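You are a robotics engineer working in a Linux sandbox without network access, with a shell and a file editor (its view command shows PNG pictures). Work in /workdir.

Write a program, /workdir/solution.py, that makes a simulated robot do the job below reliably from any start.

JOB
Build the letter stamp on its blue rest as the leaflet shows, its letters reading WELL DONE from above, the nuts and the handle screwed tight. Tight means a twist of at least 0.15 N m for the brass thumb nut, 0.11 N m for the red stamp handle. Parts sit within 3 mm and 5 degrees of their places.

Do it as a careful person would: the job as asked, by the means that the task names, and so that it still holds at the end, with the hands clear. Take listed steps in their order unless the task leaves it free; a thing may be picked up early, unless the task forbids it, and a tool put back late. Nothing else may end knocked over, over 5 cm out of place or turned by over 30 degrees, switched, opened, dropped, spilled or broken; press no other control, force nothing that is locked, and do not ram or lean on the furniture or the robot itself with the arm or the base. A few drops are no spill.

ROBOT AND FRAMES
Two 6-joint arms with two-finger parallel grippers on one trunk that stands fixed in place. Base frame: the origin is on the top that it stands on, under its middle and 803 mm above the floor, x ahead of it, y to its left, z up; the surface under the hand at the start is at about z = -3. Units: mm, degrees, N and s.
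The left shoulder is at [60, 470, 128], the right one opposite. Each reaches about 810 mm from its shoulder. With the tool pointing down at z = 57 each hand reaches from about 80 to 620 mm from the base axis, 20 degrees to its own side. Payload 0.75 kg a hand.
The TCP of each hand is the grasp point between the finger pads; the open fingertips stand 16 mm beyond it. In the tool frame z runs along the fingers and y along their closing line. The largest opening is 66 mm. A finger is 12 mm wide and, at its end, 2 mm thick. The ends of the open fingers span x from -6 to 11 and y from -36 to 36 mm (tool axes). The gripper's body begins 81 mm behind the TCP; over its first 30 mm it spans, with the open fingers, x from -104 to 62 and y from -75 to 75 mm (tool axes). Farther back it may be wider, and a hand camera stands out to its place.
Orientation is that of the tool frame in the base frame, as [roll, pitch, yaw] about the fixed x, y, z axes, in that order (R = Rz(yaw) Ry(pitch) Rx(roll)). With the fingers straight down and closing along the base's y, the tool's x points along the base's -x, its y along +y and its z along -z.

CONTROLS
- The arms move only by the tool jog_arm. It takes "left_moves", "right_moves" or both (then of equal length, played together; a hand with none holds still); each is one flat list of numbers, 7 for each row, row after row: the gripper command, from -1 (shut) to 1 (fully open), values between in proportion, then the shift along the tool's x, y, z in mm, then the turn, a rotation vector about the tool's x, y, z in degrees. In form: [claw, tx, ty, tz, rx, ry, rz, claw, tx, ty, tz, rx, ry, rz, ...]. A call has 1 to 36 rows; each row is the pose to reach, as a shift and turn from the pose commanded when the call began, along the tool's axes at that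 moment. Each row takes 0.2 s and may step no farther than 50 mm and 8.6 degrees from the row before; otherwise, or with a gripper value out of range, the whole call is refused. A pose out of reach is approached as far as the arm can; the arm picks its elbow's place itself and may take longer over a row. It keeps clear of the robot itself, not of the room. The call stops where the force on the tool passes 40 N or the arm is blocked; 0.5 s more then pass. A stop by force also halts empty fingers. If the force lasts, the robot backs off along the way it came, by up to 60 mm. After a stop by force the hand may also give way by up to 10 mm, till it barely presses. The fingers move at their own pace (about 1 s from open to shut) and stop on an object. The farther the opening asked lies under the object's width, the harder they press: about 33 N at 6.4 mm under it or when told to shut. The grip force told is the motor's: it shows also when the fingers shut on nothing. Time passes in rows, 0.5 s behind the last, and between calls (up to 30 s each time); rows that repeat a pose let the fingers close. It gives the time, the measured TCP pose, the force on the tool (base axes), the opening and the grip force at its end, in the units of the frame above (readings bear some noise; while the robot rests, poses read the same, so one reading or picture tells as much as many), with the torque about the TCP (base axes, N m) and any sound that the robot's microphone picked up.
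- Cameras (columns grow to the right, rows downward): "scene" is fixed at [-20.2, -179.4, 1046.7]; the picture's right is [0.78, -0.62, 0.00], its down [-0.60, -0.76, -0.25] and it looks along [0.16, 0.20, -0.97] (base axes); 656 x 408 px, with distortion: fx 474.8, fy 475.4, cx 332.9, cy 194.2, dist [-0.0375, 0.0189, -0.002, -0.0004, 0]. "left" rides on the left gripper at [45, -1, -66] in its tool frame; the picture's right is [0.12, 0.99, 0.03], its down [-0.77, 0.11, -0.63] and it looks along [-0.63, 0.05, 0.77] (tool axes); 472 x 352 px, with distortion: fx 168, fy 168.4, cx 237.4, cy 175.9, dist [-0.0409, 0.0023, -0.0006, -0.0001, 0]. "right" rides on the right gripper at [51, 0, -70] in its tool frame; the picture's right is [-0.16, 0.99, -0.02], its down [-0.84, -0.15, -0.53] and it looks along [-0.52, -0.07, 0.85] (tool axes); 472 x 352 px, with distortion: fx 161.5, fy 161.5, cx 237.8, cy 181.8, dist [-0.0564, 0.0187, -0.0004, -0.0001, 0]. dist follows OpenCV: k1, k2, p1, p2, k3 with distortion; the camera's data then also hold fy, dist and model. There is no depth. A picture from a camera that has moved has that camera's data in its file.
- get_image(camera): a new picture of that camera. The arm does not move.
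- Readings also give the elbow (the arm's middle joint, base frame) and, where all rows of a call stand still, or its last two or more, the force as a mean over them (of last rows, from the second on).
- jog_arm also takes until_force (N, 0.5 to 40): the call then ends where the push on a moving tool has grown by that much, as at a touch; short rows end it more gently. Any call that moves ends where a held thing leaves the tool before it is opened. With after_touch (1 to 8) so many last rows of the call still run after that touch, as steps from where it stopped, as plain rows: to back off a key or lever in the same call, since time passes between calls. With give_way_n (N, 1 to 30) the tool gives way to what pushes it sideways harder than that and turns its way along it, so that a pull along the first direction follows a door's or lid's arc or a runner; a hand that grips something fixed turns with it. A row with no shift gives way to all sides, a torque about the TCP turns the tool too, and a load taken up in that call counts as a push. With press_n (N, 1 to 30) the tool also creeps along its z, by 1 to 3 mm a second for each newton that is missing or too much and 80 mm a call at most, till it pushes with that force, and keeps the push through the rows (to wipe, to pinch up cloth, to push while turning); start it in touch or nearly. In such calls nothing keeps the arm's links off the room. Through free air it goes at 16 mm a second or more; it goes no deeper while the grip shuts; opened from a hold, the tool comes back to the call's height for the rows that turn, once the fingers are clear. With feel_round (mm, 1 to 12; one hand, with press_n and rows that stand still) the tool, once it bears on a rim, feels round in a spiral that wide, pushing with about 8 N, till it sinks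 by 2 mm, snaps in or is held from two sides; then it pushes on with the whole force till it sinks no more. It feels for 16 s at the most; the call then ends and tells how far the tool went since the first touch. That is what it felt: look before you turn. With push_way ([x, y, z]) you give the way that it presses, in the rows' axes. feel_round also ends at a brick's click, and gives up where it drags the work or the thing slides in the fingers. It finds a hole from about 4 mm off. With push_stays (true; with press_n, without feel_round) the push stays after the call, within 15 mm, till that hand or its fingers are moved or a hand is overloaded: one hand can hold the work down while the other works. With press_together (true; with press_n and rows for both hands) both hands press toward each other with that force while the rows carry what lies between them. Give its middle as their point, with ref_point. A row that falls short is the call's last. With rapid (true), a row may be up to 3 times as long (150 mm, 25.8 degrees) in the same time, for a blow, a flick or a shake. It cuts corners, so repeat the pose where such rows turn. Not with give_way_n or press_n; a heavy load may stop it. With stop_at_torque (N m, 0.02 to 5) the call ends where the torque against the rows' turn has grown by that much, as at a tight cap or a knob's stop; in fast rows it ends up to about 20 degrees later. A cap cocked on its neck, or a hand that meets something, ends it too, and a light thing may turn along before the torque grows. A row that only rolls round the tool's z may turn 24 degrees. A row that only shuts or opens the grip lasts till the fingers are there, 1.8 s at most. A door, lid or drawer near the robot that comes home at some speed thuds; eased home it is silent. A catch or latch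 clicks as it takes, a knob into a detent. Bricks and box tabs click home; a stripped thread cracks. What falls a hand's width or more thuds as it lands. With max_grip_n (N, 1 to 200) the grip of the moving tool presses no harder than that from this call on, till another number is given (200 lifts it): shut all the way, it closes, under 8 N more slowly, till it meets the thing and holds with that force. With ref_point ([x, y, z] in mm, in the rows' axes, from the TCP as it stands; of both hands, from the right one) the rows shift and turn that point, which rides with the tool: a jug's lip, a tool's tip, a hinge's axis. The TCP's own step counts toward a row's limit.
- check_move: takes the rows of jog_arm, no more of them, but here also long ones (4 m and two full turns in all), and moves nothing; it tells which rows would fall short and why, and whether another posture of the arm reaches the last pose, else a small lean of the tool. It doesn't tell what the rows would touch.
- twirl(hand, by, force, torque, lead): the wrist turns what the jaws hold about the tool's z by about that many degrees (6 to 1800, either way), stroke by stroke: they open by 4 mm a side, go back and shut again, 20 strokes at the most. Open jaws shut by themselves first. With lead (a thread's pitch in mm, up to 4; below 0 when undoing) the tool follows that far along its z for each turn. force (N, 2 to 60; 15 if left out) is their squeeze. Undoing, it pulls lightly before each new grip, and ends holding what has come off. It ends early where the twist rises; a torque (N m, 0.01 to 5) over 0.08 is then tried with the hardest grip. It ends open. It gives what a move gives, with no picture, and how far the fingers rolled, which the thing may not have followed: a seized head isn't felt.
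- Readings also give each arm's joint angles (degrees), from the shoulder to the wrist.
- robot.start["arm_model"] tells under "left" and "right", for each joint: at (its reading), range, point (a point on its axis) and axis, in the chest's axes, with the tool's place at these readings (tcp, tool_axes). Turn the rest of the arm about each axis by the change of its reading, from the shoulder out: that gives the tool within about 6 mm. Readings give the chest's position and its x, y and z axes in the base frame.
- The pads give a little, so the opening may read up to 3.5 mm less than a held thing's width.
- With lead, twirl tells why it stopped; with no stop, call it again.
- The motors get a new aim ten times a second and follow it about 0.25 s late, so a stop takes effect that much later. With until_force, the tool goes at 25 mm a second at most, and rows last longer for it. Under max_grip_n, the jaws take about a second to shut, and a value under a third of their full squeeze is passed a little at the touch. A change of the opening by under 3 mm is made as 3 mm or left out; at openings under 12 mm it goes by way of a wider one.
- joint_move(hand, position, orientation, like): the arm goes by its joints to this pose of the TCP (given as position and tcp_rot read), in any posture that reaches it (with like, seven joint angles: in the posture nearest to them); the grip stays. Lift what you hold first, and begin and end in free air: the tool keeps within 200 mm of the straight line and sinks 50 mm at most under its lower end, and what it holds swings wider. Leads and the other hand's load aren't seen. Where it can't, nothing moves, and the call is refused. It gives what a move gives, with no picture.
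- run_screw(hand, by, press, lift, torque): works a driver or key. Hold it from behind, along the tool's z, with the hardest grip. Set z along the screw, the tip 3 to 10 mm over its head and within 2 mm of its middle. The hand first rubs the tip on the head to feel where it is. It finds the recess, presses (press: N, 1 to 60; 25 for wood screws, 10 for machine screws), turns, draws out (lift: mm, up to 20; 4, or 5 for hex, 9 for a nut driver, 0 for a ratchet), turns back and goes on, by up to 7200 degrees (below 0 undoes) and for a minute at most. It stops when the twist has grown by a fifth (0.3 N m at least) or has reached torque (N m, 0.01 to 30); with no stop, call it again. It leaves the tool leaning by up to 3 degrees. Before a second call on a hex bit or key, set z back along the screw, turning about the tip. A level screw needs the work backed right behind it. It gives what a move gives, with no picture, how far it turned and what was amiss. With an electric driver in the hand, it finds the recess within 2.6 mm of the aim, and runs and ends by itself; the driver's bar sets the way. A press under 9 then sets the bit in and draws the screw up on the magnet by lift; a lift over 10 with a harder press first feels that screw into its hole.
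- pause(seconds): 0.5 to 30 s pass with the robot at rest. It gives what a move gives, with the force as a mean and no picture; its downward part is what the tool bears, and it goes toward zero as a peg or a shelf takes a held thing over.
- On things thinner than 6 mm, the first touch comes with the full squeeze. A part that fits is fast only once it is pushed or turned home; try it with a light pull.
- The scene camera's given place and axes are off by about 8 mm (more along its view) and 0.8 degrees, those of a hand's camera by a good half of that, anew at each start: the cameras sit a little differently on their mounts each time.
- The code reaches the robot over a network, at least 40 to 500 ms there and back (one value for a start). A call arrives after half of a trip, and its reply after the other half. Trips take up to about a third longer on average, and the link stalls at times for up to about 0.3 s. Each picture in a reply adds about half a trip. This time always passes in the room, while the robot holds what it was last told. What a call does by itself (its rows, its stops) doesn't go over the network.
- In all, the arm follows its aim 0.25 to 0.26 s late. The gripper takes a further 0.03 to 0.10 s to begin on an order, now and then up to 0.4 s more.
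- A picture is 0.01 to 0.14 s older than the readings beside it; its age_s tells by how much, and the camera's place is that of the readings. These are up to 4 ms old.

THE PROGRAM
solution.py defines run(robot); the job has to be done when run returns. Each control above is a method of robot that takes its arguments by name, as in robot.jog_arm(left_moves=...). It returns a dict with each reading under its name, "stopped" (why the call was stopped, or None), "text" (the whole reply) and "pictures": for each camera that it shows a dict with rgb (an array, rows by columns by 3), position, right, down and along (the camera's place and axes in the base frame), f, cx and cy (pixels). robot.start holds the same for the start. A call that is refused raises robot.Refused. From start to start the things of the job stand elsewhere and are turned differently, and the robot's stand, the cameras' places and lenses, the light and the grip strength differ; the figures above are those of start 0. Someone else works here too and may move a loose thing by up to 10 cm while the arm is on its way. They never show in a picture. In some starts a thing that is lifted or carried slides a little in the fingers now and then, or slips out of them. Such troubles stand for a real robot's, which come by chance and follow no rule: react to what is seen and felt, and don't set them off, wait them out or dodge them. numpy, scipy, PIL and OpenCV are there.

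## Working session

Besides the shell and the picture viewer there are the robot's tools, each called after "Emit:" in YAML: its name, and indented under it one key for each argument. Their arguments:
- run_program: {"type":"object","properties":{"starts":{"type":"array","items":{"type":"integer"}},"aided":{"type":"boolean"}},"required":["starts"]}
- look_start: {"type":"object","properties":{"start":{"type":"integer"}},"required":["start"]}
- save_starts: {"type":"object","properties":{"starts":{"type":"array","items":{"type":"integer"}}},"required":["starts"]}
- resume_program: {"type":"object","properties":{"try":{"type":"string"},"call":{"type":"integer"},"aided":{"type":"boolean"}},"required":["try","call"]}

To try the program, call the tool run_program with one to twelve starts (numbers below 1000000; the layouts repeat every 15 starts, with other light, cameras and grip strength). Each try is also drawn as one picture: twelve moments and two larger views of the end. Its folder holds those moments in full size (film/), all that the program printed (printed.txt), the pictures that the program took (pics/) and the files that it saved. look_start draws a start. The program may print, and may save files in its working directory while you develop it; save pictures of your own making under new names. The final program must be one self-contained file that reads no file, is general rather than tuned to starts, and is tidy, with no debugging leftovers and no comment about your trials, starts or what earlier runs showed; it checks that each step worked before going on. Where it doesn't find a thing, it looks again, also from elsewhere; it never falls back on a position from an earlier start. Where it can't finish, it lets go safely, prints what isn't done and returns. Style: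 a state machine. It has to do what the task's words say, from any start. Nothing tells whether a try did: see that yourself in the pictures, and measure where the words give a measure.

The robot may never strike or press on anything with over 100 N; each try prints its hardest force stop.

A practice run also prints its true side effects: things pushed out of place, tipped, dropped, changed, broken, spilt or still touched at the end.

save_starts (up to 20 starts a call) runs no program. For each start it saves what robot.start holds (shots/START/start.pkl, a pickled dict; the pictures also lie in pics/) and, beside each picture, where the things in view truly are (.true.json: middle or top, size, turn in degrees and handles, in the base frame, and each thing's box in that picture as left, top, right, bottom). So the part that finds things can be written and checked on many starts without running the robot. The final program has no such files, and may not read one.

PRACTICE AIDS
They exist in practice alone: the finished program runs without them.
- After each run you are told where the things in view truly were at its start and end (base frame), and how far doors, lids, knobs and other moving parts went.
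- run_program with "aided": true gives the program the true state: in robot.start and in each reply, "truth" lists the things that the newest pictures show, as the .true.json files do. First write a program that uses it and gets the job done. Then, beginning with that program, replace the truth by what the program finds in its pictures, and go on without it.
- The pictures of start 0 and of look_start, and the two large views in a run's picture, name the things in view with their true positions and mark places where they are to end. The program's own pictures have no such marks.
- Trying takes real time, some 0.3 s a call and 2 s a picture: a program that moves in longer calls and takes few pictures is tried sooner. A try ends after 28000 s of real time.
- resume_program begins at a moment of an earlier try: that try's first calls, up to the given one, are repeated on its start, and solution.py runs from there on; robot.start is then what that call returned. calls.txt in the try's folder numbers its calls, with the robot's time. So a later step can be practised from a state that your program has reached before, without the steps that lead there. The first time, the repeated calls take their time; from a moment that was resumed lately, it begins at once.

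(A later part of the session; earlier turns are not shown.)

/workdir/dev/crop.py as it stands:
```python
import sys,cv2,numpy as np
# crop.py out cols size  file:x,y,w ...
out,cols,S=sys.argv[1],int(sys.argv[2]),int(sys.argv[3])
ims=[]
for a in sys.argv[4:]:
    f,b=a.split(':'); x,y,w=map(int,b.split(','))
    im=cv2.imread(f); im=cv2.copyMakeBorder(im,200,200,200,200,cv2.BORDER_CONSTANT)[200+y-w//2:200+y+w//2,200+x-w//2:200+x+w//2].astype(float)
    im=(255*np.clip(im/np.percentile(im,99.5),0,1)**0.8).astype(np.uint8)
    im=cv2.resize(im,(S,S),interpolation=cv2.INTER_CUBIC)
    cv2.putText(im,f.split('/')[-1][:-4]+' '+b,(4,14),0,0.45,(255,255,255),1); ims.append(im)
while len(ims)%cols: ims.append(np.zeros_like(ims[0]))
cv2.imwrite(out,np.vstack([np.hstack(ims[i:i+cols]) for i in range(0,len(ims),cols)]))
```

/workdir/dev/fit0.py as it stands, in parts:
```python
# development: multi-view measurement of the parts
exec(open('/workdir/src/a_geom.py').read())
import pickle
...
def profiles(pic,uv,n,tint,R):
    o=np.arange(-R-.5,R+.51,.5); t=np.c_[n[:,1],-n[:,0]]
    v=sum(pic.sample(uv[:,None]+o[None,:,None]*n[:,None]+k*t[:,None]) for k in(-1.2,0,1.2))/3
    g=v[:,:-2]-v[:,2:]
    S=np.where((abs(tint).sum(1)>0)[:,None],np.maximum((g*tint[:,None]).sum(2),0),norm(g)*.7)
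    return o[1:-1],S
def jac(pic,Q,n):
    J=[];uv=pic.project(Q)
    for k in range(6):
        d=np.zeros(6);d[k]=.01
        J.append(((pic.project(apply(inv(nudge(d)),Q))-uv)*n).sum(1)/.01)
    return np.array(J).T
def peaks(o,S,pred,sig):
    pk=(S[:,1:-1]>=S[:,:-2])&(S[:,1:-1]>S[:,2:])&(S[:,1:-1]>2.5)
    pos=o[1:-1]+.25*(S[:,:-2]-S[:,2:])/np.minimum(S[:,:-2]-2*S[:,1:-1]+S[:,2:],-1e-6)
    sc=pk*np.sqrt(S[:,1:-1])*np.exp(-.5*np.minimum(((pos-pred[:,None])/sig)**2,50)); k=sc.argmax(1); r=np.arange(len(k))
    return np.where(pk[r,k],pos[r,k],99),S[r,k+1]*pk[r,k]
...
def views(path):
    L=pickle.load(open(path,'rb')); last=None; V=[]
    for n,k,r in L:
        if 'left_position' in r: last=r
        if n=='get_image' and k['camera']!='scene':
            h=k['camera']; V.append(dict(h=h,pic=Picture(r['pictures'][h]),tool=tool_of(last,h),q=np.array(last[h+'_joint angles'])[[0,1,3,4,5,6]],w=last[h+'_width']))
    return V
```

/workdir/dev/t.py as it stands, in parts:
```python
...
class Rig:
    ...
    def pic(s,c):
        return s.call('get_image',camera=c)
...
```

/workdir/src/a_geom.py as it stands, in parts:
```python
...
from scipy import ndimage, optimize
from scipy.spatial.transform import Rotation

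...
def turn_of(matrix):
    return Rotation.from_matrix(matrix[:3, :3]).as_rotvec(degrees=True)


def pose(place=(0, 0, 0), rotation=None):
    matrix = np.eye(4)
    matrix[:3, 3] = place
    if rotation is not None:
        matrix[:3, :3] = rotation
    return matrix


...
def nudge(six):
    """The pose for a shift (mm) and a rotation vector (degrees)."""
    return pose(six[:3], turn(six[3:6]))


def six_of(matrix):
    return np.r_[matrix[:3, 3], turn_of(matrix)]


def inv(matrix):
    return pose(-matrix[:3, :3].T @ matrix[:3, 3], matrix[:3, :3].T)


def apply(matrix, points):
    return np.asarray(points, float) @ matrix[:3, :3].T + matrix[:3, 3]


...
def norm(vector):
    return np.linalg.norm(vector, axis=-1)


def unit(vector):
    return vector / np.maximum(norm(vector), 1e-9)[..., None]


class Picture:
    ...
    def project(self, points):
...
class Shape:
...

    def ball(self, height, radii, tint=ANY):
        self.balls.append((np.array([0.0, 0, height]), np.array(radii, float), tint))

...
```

View /workdir/v/a.png

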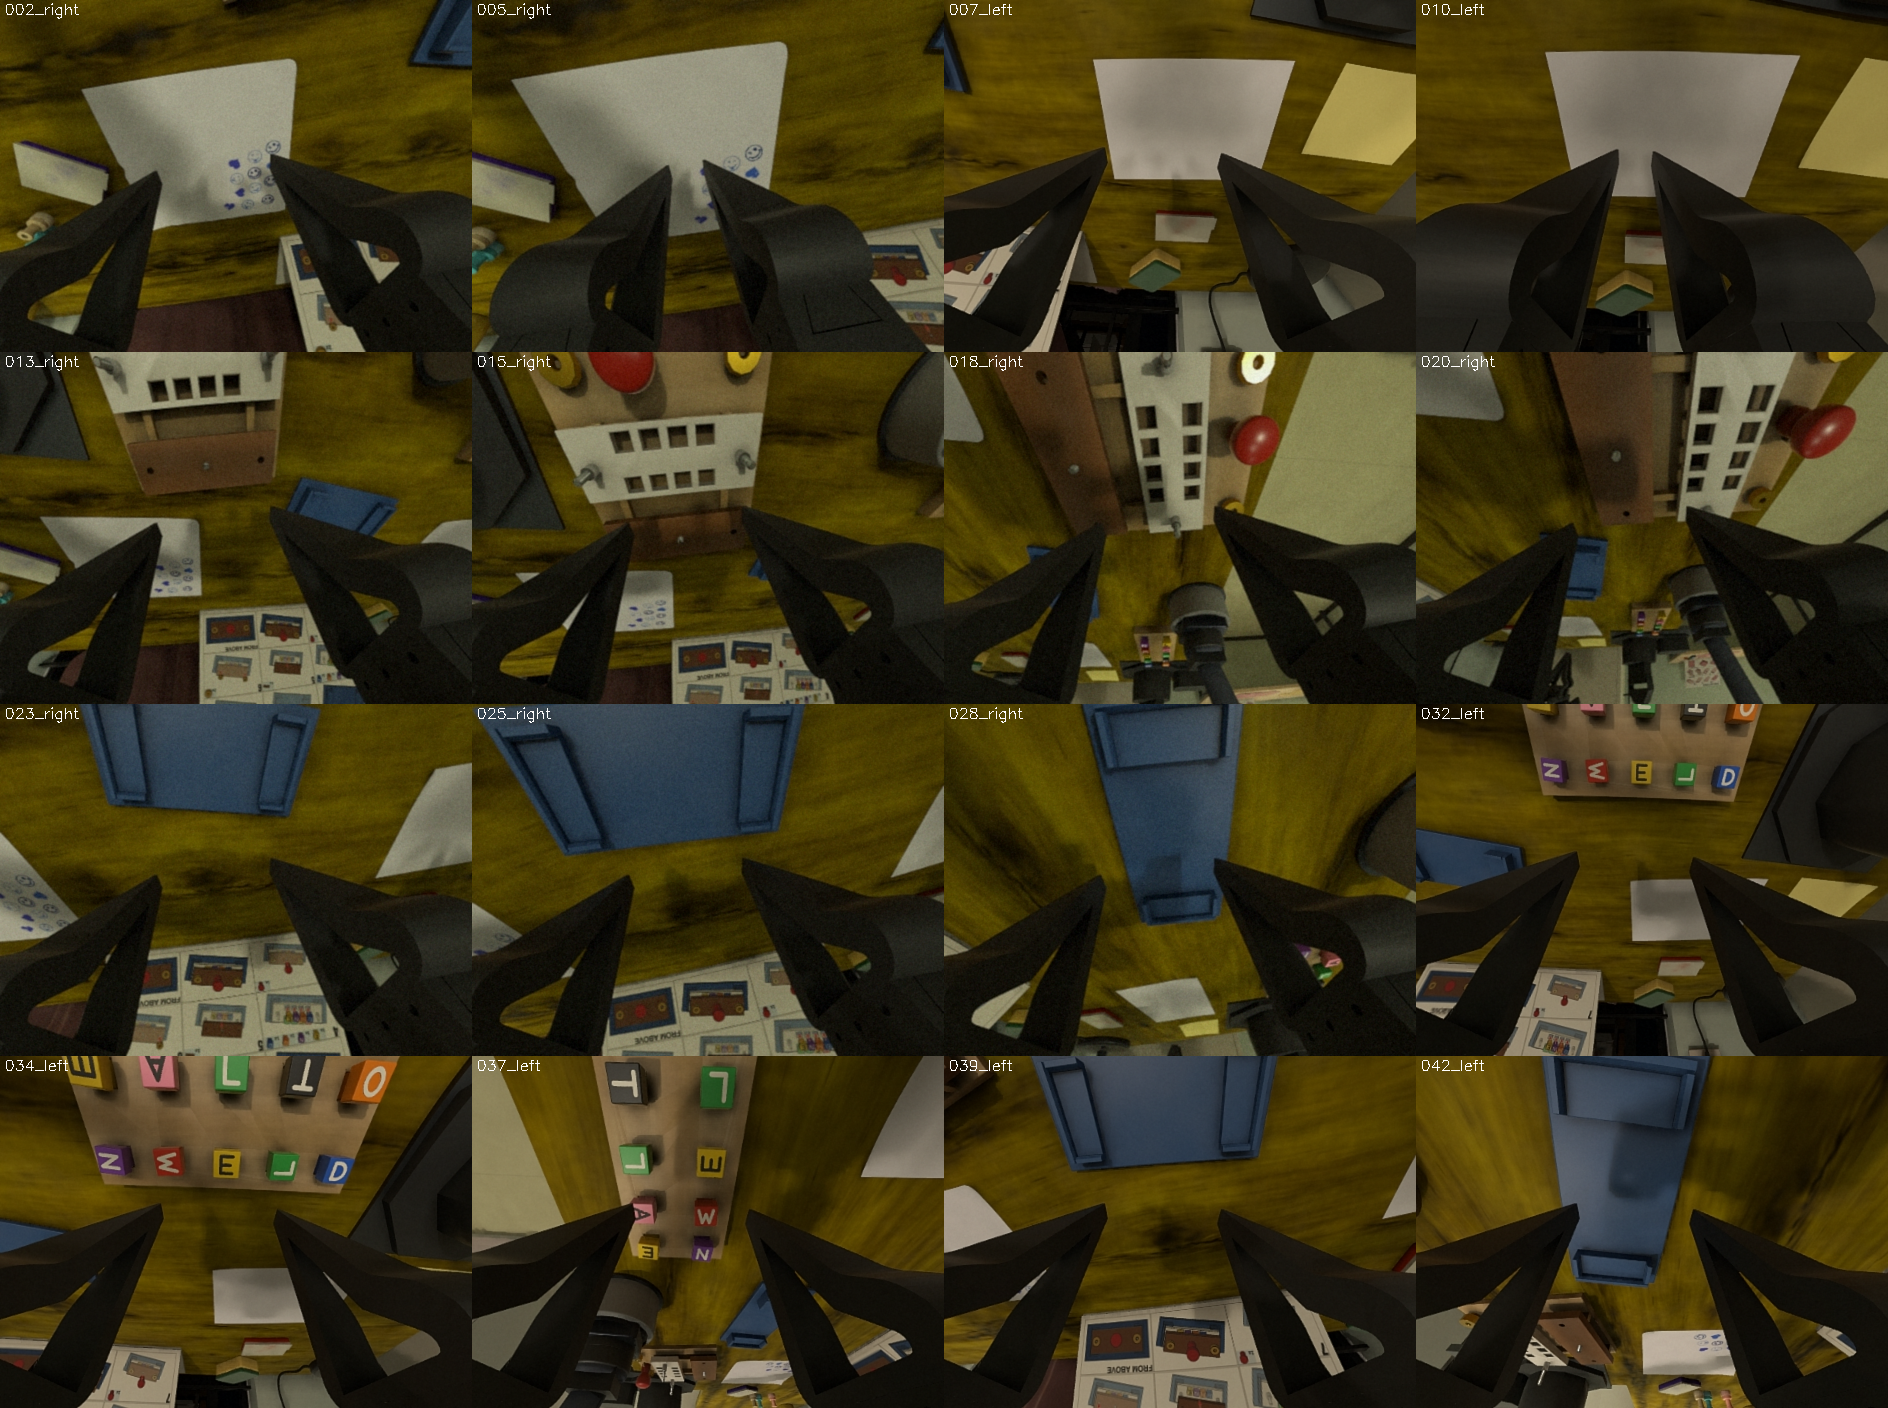

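```bash
cd /workdir && cat > dev/f1.py <<'E'
exec(open('/workdir/dev/fit0.py').read())
import glob
D={}
for s in (1,2,3,4,5,6,7,8,9,12,13,14):
    L=pickle.load(open(f'runs/009_start{s}/log.pkl','rb')); V=views(f'runs/009_start{s}/log.pkl')
    for h in('right','left'):
        W=[v for v in V if v['h']==h]
        M=[six_of(inv(v['tool'])@v['pic'].told) for v in W]
        g=W[0]['pic'].rgb.mean(2)
        print(s,h,len(W),W[0]['w'],W[1]['w'],np.mean(M,0),np.std(M,0),W[0]['pic'].focal, 'noise',np.median(abs(g-cv2.GaussianBlur(g,(0,0),1.5))).round(2))
E
python dev/f1.py; python - <<'E'
import cv2,numpy as np
ims=[]
for f in ('runs/009_start1/pics/007_left.png','runs/009_start1/pics/010_left.png'):
    im=cv2.imread('/workdir/'+f)[130:352,130:472].astype(float)
    ims.append(cv2.resize((255*np.clip(im/110,0,1)**.7).astype(np.uint8),None,fx=3.5,fy=3.5,interpolation=cv2.INTER_CUBIC))
cv2.imwrite('/workdir/v/a.png',np.vstack(ims))
E
```

```text
1 right 9 65.9 19.4 [ 48.98   7.02 -66.55 -31.87 -25.72  94.4 ] [0.1  0.14 0.17 0.05 0.05 0.09] [170.7 170.5] noise 1.59
1 left 7 65.9 19.4 [ 54.83  -1.21 -67.19 -26.76 -25.15  83.44] [0.07 0.18 0.17 0.02 0.06 0.03] [160.8 161. ] noise 0.84
2 right 9 65.9 20.2 [ 55.36   5.39 -71.64 -29.37 -31.55  89.09] [0.12 0.27 0.26 0.05 0.07 0.14] [165.3 164.9] noise 0.95
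2 left 7 65.9 19.4 [ 45.22   2.06 -66.13 -28.18 -26.16  82.91] [0.18 0.16 0.1  0.03 0.03 0.03] [169.5 169.2] noise 1.68
3 right 9 66.0 19.6 [ 49.59   1.06 -67.03 -22.87 -25.9   90.72] [0.13 0.11 0.18 0.04 0.03 0.02] [149.  148.7] noise 1.18
3 left 7 66.0 19.4 [ 52.2   -6.61 -67.62 -24.77 -24.79  83.03] [0.23 0.13 0.26 0.04 0.05 0.07] [158.9 159.7] noise 1.26
4 right 9 66.0 19.4 [ 53.78  10.9  -70.96 -29.59 -33.05  92.32] [0.15 0.15 0.22 0.1  0.03 0.04] [161.9 161.8] noise 0.95
4 left 7 66.0 19.8 [ 56.96  -1.37 -70.5  -29.86 -24.65  81.98] [0.22 0.18 0.15 0.04 0.11 0.03] [156.4 156.1] noise 0.76
5 right 9 65.9 19.6 [ 44.49   5.54 -65.82 -31.13 -31.2   87.11] [0.17 0.2  0.1  0.02 0.03 0.04] [143.6 143.9] noise 1.49
5 left 7 65.9 19.6 [ 49.13  -2.34 -70.21 -32.2  -29.67  83.28] [0.18 0.12 0.18 0.06 0.02 0.06] [155.  154.9] noise 0.62
6 right 9 66.0 20.2 [ 52.31   1.61 -66.75 -24.93 -23.77  92.13] [0.14 0.11 0.13 0.07 0.06 0.03] [188.2 187.4] noise 0.83
6 left 7 66.0 20.2 [ 49.19  -7.2  -66.19 -32.68 -28.14  84.06] [0.16 0.2  0.15 0.04 0.07 0.02] [145.2 145.3] noise 0.75
7 right 9 66.1 19.4 [ 44.92   7.08 -64.65 -24.98 -29.54  96.91] [0.15 0.11 0.11 0.05 0.07 0.04] [145.1 145.1] noise 0.69
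7 left 7 66.1 19.6 [ 53.25  -5.58 -71.64 -27.72 -23.36  86.52] [0.11 0.27 0.12 0.08 0.06 0.03] [172.9 172.4] noise 0.66
8 right 9 66.0 19.6 [ 52.21   0.5  -67.97 -23.12 -30.49  87.4 ] [0.16 0.18 0.15 0.05 0.02 0.03] [154.3 154.6] noise 1.0
8 left 7 66.0 19.3 [ 48.88  -5.55 -69.84 -29.75 -21.17  86.49] [0.17 0.14 0.1  0.03 0.03 0.06] [159.9 160. ] noise 1.2
9 right 9 65.9 19.8 [ 50.1    5.61 -68.06 -26.22 -24.25  91.23] [0.14 0.16 0.11 0.03 0.04 0.03] [172.1 171.8] noise 1.29
9 left 7 65.9 19.8 [ 55.2   -3.77 -67.7  -22.56 -26.14  83.16] [0.19 0.12 0.18 0.04 0.03 0.02] [164.7 165.3] noise 0.94
12 right 9 65.9 19.8 [ 49.26  10.35 -68.37 -27.67 -29.74  89.68] [0.17 0.14 0.15 0.04 0.04 0.02] [163.6 163.7] noise 0.81
12 left 7 65.9 20.2 [ 48.45  -4.54 -70.   -30.   -26.59  87.7 ] [0.14 0.21 0.05 0.05 0.03 0.05] [171.5 171.1] noise 0.64
13 right 9 65.9 19.5 [ 54.67  10.17 -69.9  -23.31 -28.5   88.5 ] [0.13 0.09 0.29 0.03 0.05 0.04] [167.4 167.3] noise 1.34
13 left 7 65.9 19.5 [ 54.87  -5.52 -70.54 -30.43 -23.59  82.86] [0.15 0.19 0.23 0.04 0.07 0.04] [193.2 193.4] noise 0.83
14 right 9 66.0 19.9 [ 48.44  10.06 -70.29 -31.68 -29.36  94.92] [0.23 0.08 0.16 0.06 0.03 0.01] [177.  177.9] noise 0.95
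14 left 7 66.0 19.4 [ 45.53   0.53 -67.31 -27.07 -28.52  84.38] [0.08 0.11 0.18 0.04 0.03 0.04] [174.4 174.4] noise 1.06
```

View /workdir/v/a.png

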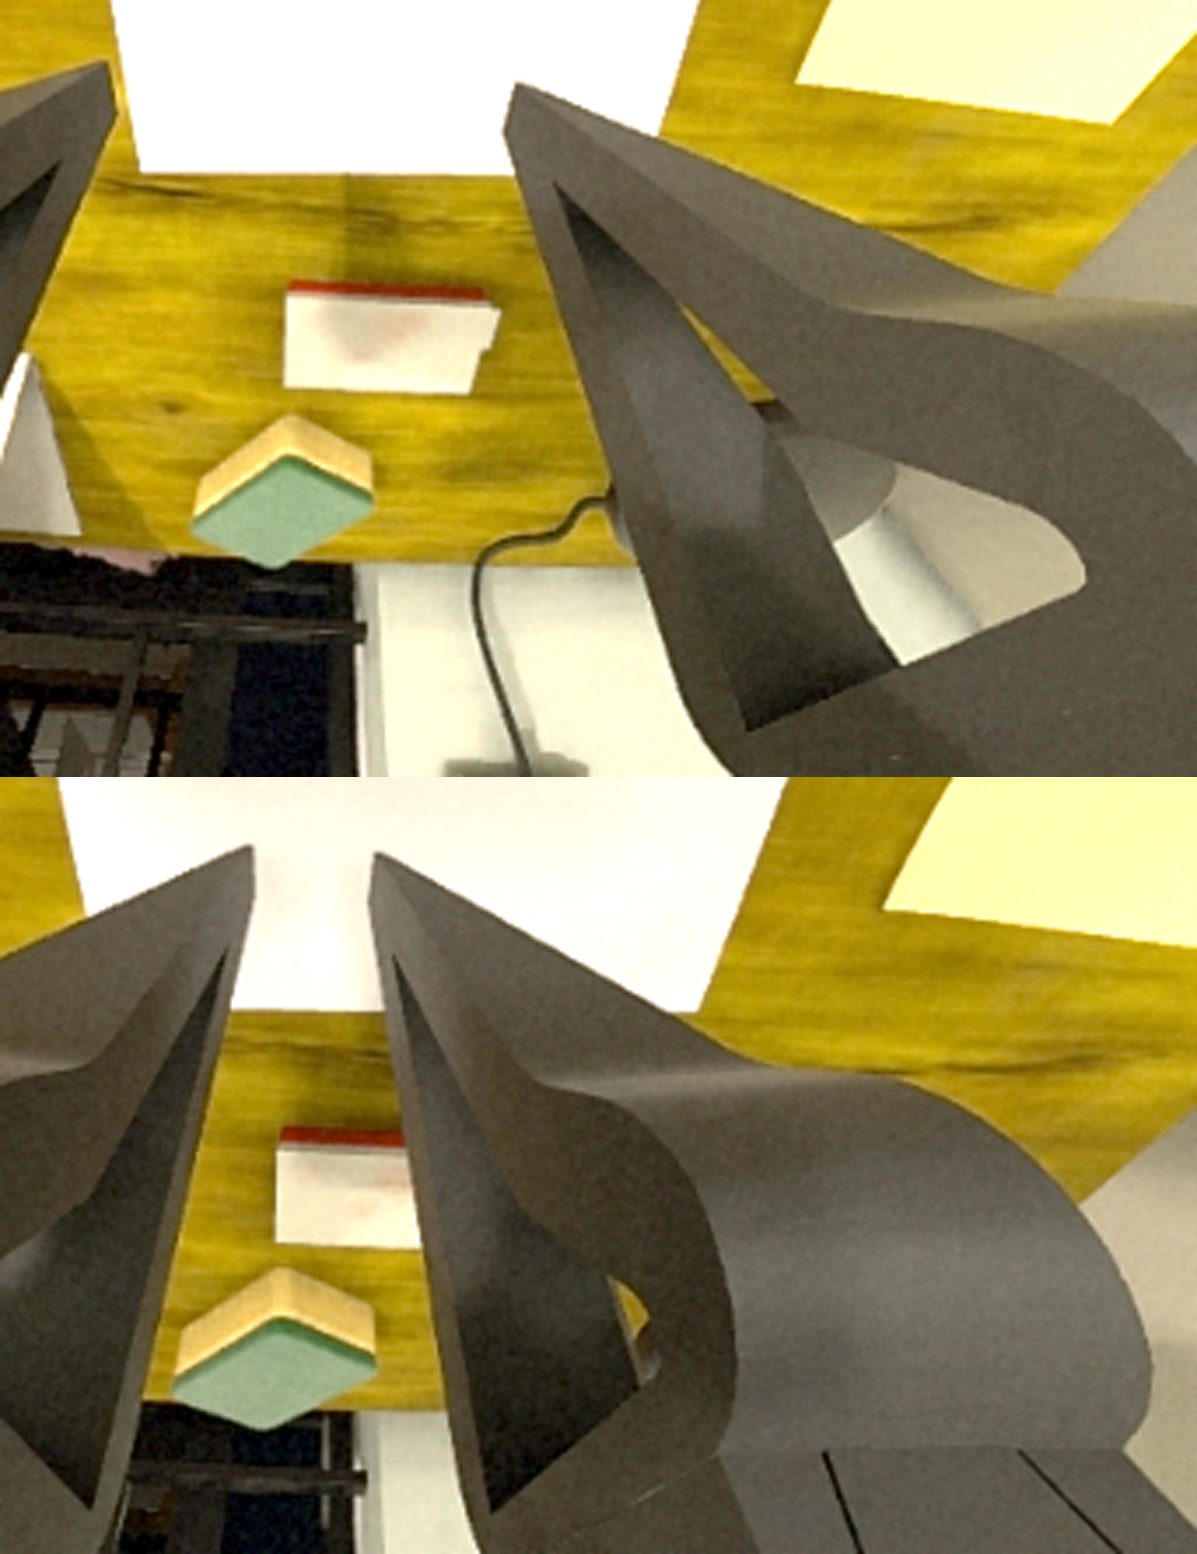

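```bash
cd /workdir && rm dev/m1.pkl; cat > dev/f2.py <<'E'
exec(open('/workdir/dev/fit0.py').read())
S=[]
for s in (1,2,3,4,5,6,7,8,9,12,13,14):
    V=views(f'runs/009_start{s}/log.pkl')
    for h in('left','right'):
        W=[v for v in V if v['h']==h]
        M=nudge(np.mean([six_of(inv(v['tool'])@v['pic'].told) for v in W],0))
        W[0]['pic'].rgb=np.mean([v['pic'].rgb for v in W if v['w']>60],0)
        S.append(dict(s=s,h=h,M=M,P=[(W[0]['pic'],66.),(W[1]['pic'],19.8)],d=np.zeros(6)))
a=S[0]
for n,u,v in(('A',(277.7,153.4),(237.4,151.4)),('B',(274,167.7),(235.4,165.7)),('C',(320,318.6),(258.6,318.6)),('E',(410,210.9),(335.7,206.6)),('F',(358.6,214.3),(280.9,212.9))):
    f=lambda p:np.concatenate([pic.project(apply(inv(a['M']),p+[0,w/2,0]))-x for (pic,w),x in zip(a['P'],(u,v))])
    r=optimize.least_squares(f,np.zeros(3)); print(n,r.x,r.fun)
pickle.dump(S,open('/tmp/fing.pkl','wb'))
E
python dev/f2.py
```

```text
A [13.42  0.33 12.86] [-0.02  0.29  0.02 -0.29]
B [ 4.39  0.16 11.89] [-0.01  0.13  0.01 -0.13]
C [-19.82   7.2  -51.17] [-0.01 -0.3  -0.    0.29]
E [ 24.71  21.7  -37.99] [ 0.03 -0.95 -0.03  0.9 ]
F [ 21.89   7.21 -37.83] [-0.02  0.55  0.02 -0.53]
```

```bash
cd /workdir && cat > dev/f3.py <<'E'
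exec(open('/workdir/dev/fit0.py').read())
S=pickle.load(open('/tmp/fing.pkl','rb'))
# ax ay az, bx, bz, cx cy (z=-45), dx dy (z=16), ex ey (z=-25)
def segs(p):
    A=np.array([p[0],p[1],p[2]]);B=np.array([p[3],p[1],p[2]]);C=np.array([p[4],p[5],-45]);D=np.array([p[0],p[1]+p[6],p[2]]);E=np.array([p[7],p[8],-30])
    return (B,A,4,.2,.8),(C,B,14,0,.95),(D,E,14,.05,1)
def pts(p,w):
    P=[];T=[]
    for g in(1,-1):
        for a,b,n,lo,hi in segs(p):
            t=np.linspace(lo,hi,n)[:,None]; P.append((a+t*(b-a)+[0,w/2,0])*[1,g,1]); T.append(np.tile(unit(b-a)*[1,g,1]*g,(n,1)))
    return np.vstack(P),np.vstack(T)
def proj(p,s,d,k):
    pic,w=s['P'][k]; P,T=pts(p,w); C=inv(s['M']@nudge(d)); uv=pic.project(apply(C,P)); t=unit(pic.project(apply(C,P+.1*T))-uv)
    return uv,np.c_[t[:,1],-t[:,0]]
def prof(p,s,R):
    out=[]
    for k in(0,1):
        uv,n=proj(p,s,s['d'],k); pic=s['P'][k][0]
        o,E=profiles(pic,uv,n,np.tile([-.6,-.6,-.3],(len(uv),1)),R)
        J=np.array([((proj(p,s,s['d']+e*.01,k)[0]-uv)*n).sum(1)/.01 for e in np.eye(6)]).T
        out.append((E,J,uv,n))
    return o,*[np.concatenate(x) for x in zip(*out)]
p=np.array([13.4,.25,12.4,4.4,-17.5,6.5,.8,23,18.5])
rng=np.random.default_rng(0)
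for it in range(4):
    for s in S:
        if it==0:
            R=40;o,E,J,uv,n=prof(p,s,R); E=E/(E+6); d=np.zeros(6); cov=np.diag([5,5,5,.5,.5,.5])**2
            for blur in(6,4,3,2,1.5,1):
                X=rng.multivariate_normal(d,cov,4000); EB=ndimage.gaussian_filter1d(ndimage.maximum_filter1d(E,int(blur*2+1),axis=1),blur+.5,axis=1)
                k=np.clip(np.rint((X@J.T+R)*2).astype(int),0,len(o)-1)
                sc=EB[np.arange(len(E)),k].sum(1); top=X[np.argsort(-sc)[:40]]; d=top.mean(0); cov=np.cov(top.T)*1.5
            s['d']=d
        for sig in(3,2,1):
            o,E,J,uv,n=prof(p,s,6); m,w=peaks(o,E,np.zeros(len(E)),sig); w=w/(w+6)*np.maximum(0,1-(m/(2*sig))**2)**2
            s['obs']=(uv+n*m[:,None],n,w); P=np.diag(1/np.array([3,3,3,.4,.4,.4])**2)*.1
            s['d']=s['d']+np.linalg.solve(J.T@(J*w[:,None])+P,J.T@(w*m)-P@s['d'])
    def f(x):
        r=[]
        for i,s in enumerate(S):
            d=x[9+6*i:15+6*i]; uv=np.vstack([proj(x,s,d,k)[0] for k in(0,1)]); z,n,w=s['obs']
            s['r']=((uv-z)*n).sum(1)*np.sqrt(w); r+=[s['r']/.3,d/[3,3,3,.4,.4,.4]]
        return np.concatenate(r)
    x=optimize.least_squares(f,np.r_[p,np.ravel([s['d'] for s in S])],max_nfev=4); 
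    sd=np.sqrt(np.diag(np.linalg.inv(x.jac.T@x.jac)));x=x.x;f(x); p=x[:9]
    for i,s in enumerate(S): s['d']=x[9+6*i:15+6*i]
    print(p,sd[:9])
for s in S: print(s['s'],s['h'],s['d'],s['r'].std().round(2),(s['obs'][2]>.2).mean().round(2))
print(np.mean([s['d'] for s in S],0),np.std([s['d'] for s in S],0))
print(np.mean([s['r'] for s in S],0).reshape(4,-1))
o,E,J,uv,n=prof(p,S[0],3); P=np.diag(1/np.array([3,3,3,.4,.4,.4])**2)
for JJ in(J,J[:64]):print(np.sqrt(np.diag(np.linalg.inv(JJ.T@JJ/.09+P))))
pickle.dump((p,S),open('/tmp/fing2.pkl','wb'))
E
time python dev/f3.py
```

```text
[  8.94  -0.07  14.49  -0.95 -23.62   6.39   1.51  17.79  21.02] [0.63 0.02 0.54 0.62 0.65 0.07 0.1  0.63 0.24]
[  8.99  -0.1   15.06  -0.9  -23.11   6.11   1.59  17.8   21.6 ] [0.63 0.01 0.61 0.62 0.66 0.07 0.1  0.63 0.28]
[  8.99  -0.1   15.1   -0.89 -22.93   6.01   1.61  17.79  21.68] [0.63 0.01 0.62 0.62 0.66 0.07 0.1  0.63 0.28]
[  8.99  -0.1   15.09  -0.89 -22.89   5.99   1.6   17.79  21.68] [0.63 0.01 0.62 0.62 0.65 0.07 0.1  0.63 0.28]
1 left [-0.68  2.85  3.28  0.16  0.1   0.69] 0.22 0.97
1 right [-1.24 -4.38 -8.09  0.02 -0.15 -0.23] 0.17 0.97
2 left [ 1.08  1.53 11.09 -0.05  0.53  0.25] 0.2 0.96
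2 right [-3.58 -2.85 -4.32 -0.05 -0.43  0.14] 0.25 1.0
3 left [-1.77  3.14  7.22 -0.28  0.35  0.34] 0.15 0.99
3 right [-1.82  1.23 -2.52 -0.1  -0.65  0.41] 0.14 1.0
4 left [ 3.51  3.99  5.7  -0.26  0.26 -0.11] 0.13 0.99
4 right [-3.32  0.19 -7.61  0.2  -0.08  0.3 ] 0.15 0.99
5 left [ 2.29  4.53  2.42 -0.12  0.28  0.35] 0.1 0.99
5 right [-2.85  0.37 -7.03  0.01  0.27  0.18] 0.15 0.99
6 left [ 2.95 -1.83  7.57  0.04 -0.1   0.04] 0.26 0.99
6 right [ 0.48 -0.42 -7.85 -0.3   0.21  0.58] 0.25 0.99
7 left [-2.03 -1.17 -2.42  0.09  0.48  0.05] 0.12 1.0
7 right [  1.19  -6.2  -13.26  -0.41  -0.04  -0.52] 0.19 0.96
8 left [ 0.9   0.23  8.24 -0.21  0.12  0.2 ] 0.21 0.98
8 right [ 0.28 -0.26  5.   -0.03  0.18  0.32] 0.11 0.99
9 left [-1.3  -1.07 -7.29 -0.16  0.43 -0.21] 0.16 0.97
9 right [-4.08  4.96 11.96  0.05 -0.09  0.44] 0.15 0.97
12 left [ 3.25  2.93  8.96  0.38  0.16 -0.14] 0.31 1.0
12 right [-5.81  0.76  2.41 -0.32 -0.2   0.05] 0.13 0.99
13 left [-0.03  1.17  7.38  0.06  0.22  0.35] 0.21 0.98
13 right [  0.84  -3.01 -11.09   0.31  -0.14  -0.13] 0.18 0.98
14 left [ 0.93 -4.22  1.31  0.46 -0.06  0.28] 0.2 0.99
14 right [  2.93  -1.16 -10.25   0.11  -0.01  -0.39] 0.21 0.95
[-0.33  0.05  0.03 -0.02  0.07  0.14] [2.46 2.84 7.59 0.22 0.27 0.3 ]
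[[-0.    0.    0.03  0.05  0.03  0.02 -0.01 -0.   -0.02 -0.01 -0.02 -0.02 -0.03  0.02 -0.01  0.01 -0.01  0.01  0.02 -0.03 -0.03 -0.01 -0.   -0.04 -0.04  0.   -0.01 -0.01 -0.03 -0.03 -0.01 -0.04]
 [-0.02 -0.02 -0.   -0.01 -0.03 -0.05 -0.   -0.02 -0.03 -0.03 -0.01 -0.   -0.01 -0.01  0.01 -0.01  0.01  0.03 -0.02 -0.05 -0.03 -0.03 -0.04 -0.05 -0.03  0.01 -0.   -0.02  0.01 -0.04  0.02  0.  ]
 [-0.05  0.01 -0.03 -0.03  0.02 -0.01  0.05 -0.01  0.04  0.14  0.01  0.14  0.16  0.09  0.04 -0.03 -0.05 -0.07  0.03  0.06 -0.    0.02  0.06  0.04  0.03  0.06  0.04  0.03  0.06  0.04 -0.01 -0.02]
 [ 0.01  0.    0.01  0.04  0.05  0.04  0.04  0.03  0.03  0.03  0.01  0.03  0.03  0.04  0.01 -0.01  0.    0.03  0.   -0.01  0.01  0.02 -0.    0.01  0.    0.03  0.01  0.02  0.02  0.04 -0.   -0.04]]
[0.12 0.09 0.09 0.07 0.07 0.03]
[0.21 0.11 0.1  0.09 0.12 0.04]
real	0m28.054s
user	0m31.517s
sys	0m0.279s
```

```bash
cd /workdir && cat > /tmp/e.py <<'E'
import re
s=open('/workdir/src/a_geom.py').read()
s=s.replace("from scipy.spatial.transform import Rotation","from scipy.spatial import ConvexHull\nfrom scipy.spatial.transform import Rotation")
s=s.replace('''    def ball(self, height''','''    def lump(self, corners):
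        planes = np.unique(ConvexHull(corners).equations.round(4), axis=0)
        self.solids.append((planes[:, :3], -planes[:, 3]))

    def ball(self, height''')
s=s.replace('''    return Rotation.from_matrix(matrix[:3, :3]).as_rotvec(degrees=True)
''','''    axis = np.array([matrix[2, 1] - matrix[1, 2], matrix[0, 2] - matrix[2, 0], matrix[1, 0] - matrix[0, 1]])
    angle = np.arctan2(norm(axis), np.trace(matrix[:3, :3]) - 1)
    if angle > 3:
        return Rotation.from_matrix(matrix[:3, :3]).as_rotvec(degrees=True)
    return unit(axis) * np.degrees(angle)
''')
open('/workdir/src/a_geom.py','w').write(s)
E
python /tmp/e.py
cat > src/c_belief.py <<'E'


# ------------------------------------------------------------------ belief

class Belief:
    """One Gaussian over all that is only roughly known: the arms' errors, the cameras'
    mounts, the parts' common scale and each thing's pose. Entries are kept by key."""

    def __init__(self):
        self.mean, self.cov, self.slots = np.zeros(0), np.zeros((0, 0)), {}
        self.asked = set()

    def __getitem__(self, key):
        self.asked.add(key)
        return self.mean[self.slots[key]]

    def reset(self, key, spread):
        """Start the entry afresh: zero, give or take the spread."""
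        if key not in self.slots:
            self.slots[key] = len(self.mean) + np.arange(len(spread))
            self.mean = np.pad(self.mean, (0, len(spread)))
            self.cov = np.pad(self.cov, (0, len(spread)))
        self.fade(key, spread, 0.0)

    def fade(self, key, spread, kept):
        """Forget all but a share of what was learnt about the entry."""
        slot = self.slots[key]
        self.mean[slot] *= kept
        self.cov[slot] *= kept
        self.cov[:, slot] *= kept
        self.loosen(key, np.multiply(spread, np.sqrt(1 - kept ** 2)))

    def loosen(self, key, spread):
        slot = self.slots[key]
        self.cov[slot, slot] += np.square(spread)

    def slope(self, function):
        """The function's value and its derivative by the entries that it reads."""
        self.asked = set()
        value = function()
        slope = np.zeros((len(value), len(self.mean)))
        for i in np.concatenate([self.slots[key] for key in self.asked]):
            self.mean[i] += 0.01
            slope[:, i] = (function() - value) / 0.01
            self.mean[i] -= 0.01
        return value, slope

    def learn(self, function, weight, pull, floor):
        """Take in that the function's value is about zero (an iterated Kalman step).

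        weight and pull are the measurement's normal equations, floor its least error.
        """
        before = self.mean.copy()
        for _ in range(4):
            value, slope = self.slope(function)
            spread = slope @ self.cov @ slope.T + np.diag(np.square(floor))
            gain = self.cov @ slope.T @ np.linalg.inv(np.eye(len(value)) + weight @ spread)
            after = before + gain @ (pull - weight @ (value + slope @ (before - self.mean)))
            change, self.mean = abs(after - self.mean).max(), after
            if change < 0.5:
                break
        self.cov = self.cov - gain @ weight @ slope @ self.cov
        self.cov = (self.cov + self.cov.T) / 2
E
cat > dev/t.py <<'E'
import pickle,numpy as np
L=pickle.load(open('/workdir/runs/009_start1/log.pkl','rb'))
print(L[0][2].keys()); print(L[0][2]['arm_model']); print({k:v for k,v in L[1][2].items() if k not in('truth',)})
print({k:v for k,v in L[2][2]['pictures']['right'].items() if k!='rgb'})
E
python dev/t.py; python dev/crop.py v/a.png 3 500 runs/009_start1/pics/018_right.png:300,60,140 runs/009_start1/pics/020_right.png:380,90,140 runs/009_start1/pics/015_right.png:110,90,140 runs/009_start1/pics/042_left.png:210,60,180 runs/009_start1/pics/034_left.png:220,60,160 runs/009_start1/pics/020_right.png:200,110,120
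```

```text
dict_keys(['stopped', 'text', 'clock', 'left_position', 'left_tcp_rot', 'left_ft_force', 'left_moment', 'left_width', 'left_grasp_force', 'left_joint angles', 'left_elbow', 'right_position', 'right_tcp_rot', 'right_ft_force', 'right_moment', 'right_width', 'right_grasp_force', 'right_joint angles', 'right_elbow', 'chest position', 'chest axes', 'truth', 'pictures', 'arm_model'])
{'left': {'at': [10.8, -10.96, 0.0, 95.41, -0.28, 96.2, 10.89], 'range': [[-175.0, 175.0], [-104.0, 70.0], [0.0, 0.0], [2.0, 178.0], [-175.0, 175.0], [-105.0, 126.0], [-175.0, 175.0]], 'point': [[60.0, 470.0, -48.0], [60.0, 470.0, 0.0], [60.0, 470.0, 0.0], [61.4, 469.7, 305.9], [256.9, 432.4, 325.3], [354.7, 413.8, 334.9], [353.6, 414.5, 230.2]], 'axis': [[0.0, 0.0, -1.0], [0.1874, 0.9823, 0.0], [0.0, 0.0, 0.0], [0.1874, 0.9823, 0.0], [-0.9777, 0.1865, -0.0968], [0.1869, 0.9824, 0.005], [0.0101, -0.007, 0.9999]], 'slides': [False, False, False, False, False, False, False], 'tcp': [352.8, 415.2, 135.2], 'tool_axes': [[-1.0, -0.0028, 0.0092], [-0.0028, 1.0, 0.007], [-0.0093, 0.007, -0.9999]]}, 'right': {'at': [62.71, 30.66, 0.0, 49.49, 0.17, 100.77, 62.44], 'range': [[-175.0, 175.0], [-104.0, 70.0], [0.0, 0.0], [2.0, 178.0], [-175.0, 175.0], [-105.0, 126.0], [-175.0, 175.0]], 'point': [[60.0, -470.0, -48.0], [60.0, -470.0, 0.0], [60.0, -470.0, 0.0], [153.6, -288.5, 227.7], [244.0, -113.4, 261.9], [289.2, -25.8, 279.0], [288.1, -27.2, 174.3]], 'axis': [[0.0, 0.0, 1.0], [-0.8887, 0.4586, 0.0], [0.0, 0.0, 0.0], [-0.8887, 0.4586, 0.0], [0.4518, 0.8756, 0.171], [-0.8889, 0.4581, 0.0028], [-0.0099, -0.0131, -0.9999]], 'slides': [False, False, False, False, False, False, False], 'tcp': [287.3, -28.4, 79.3], 'tool_axes': [[-0.9999, -0.0044, 0.0092], [-0.0045, 0.9999, -0.013], [-0.0091, -0.0131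, -0.9999]]}}
{'stopped': None, 'text': "clock: 3.1\nleft_position: [353.0, 415.4, 263.3]\nleft_tcp_rot: [179.6, -0.5, -179.8]\nleft_ft_force: [1.3, -0.8, 1.0]\nleft_moment: [-0.05, 0.11, 0.01]\nleft_width: 65.9\nleft_grasp_force: 0.1\nleft_joint angles: [10.8, -11.0, 0.0, 95.4, -0.3, 96.2, 10.9]\nleft_elbow: [61.0, 470.0, 434.1]\nright_position: [298.9, -329.0, 120.2]\nright_tcp_rot: [179.5, -5.6, 179.8]\nright_ft_force: [3.8, 1.7, 0.4]\nright_moment: [-0.07, 0.06, 0.01]\nright_width: 65.9\nright_grasp_force: 0.1\nright_joint angles: [28.3, -8.2, 0.0, 120.7, 3.3, 72.3, 27.3]\nright_elbow: [74.0, -461.9, 432.9]\nright joints allow a turn about the tool's z of: [140.0, -200.0]\nchest position: [-0.0, 0.1, 127.9]\nchest axes: [[1.0, 0.0, 0.0], [0.0, 1.0, 0.0], [0.0, 0.0, 1.0]]", 'clock': 3.1, 'left_position': [353.0, 415.4, 263.3], 'left_tcp_rot': [179.6, -0.5, -179.8], 'left_ft_force': [1.3, -0.8, 1.0], 'left_moment': [-0.05, 0.11, 0.01], 'left_width': 65.9, 'left_grasp_force': 0.1, 'left_joint angles': [10.8, -11.0, 0.0, 95.4, -0.3, 96.2, 10.9], 'left_elbow': [61.0, 470.0, 434.1], 'right_position': [298.9, -329.0, 120.2], 'right_tcp_rot': [179.5, -5.6, 179.8], 'right_ft_force': [3.8, 1.7, 0.4], 'right_moment': [-0.07, 0.06, 0.01], 'right_width': 65.9, 'right_grasp_force': 0.1, 'right_joint angles': [28.3, -8.2, 0.0, 120.7, 3.3, 72.3, 27.3], 'right_elbow': [74.0, -461.9, 432.9], "right joints allow a turn about the tool's z of": [140.0, -200.0], 'chest position': [-0.0, 0.1, 127.9], 'chest axes': [[1.0, 0.0, 0.0], [0.0, 1.0, 0.0], [0.0, 0.0, 1.0]], 'pictures': {}}
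{'position': array([ 256.6, -322.5,  191. ]), 'right': array([0.1188, 0.9876, 0.1026]), 'down': array([ 0.8517, -0.1545,  0.5007]), 'along': array([ 0.5103,  0.0279, -0.8596]), 'f': 170.7, 'cx': 230.0, 'cy': 180.1, 'fy': 170.5, 'dist': array([-0.0523,  0.0091, -0.0014,  0.0006,  0.    ]), 'model': 'radial', 'age_s': 0.082}
```

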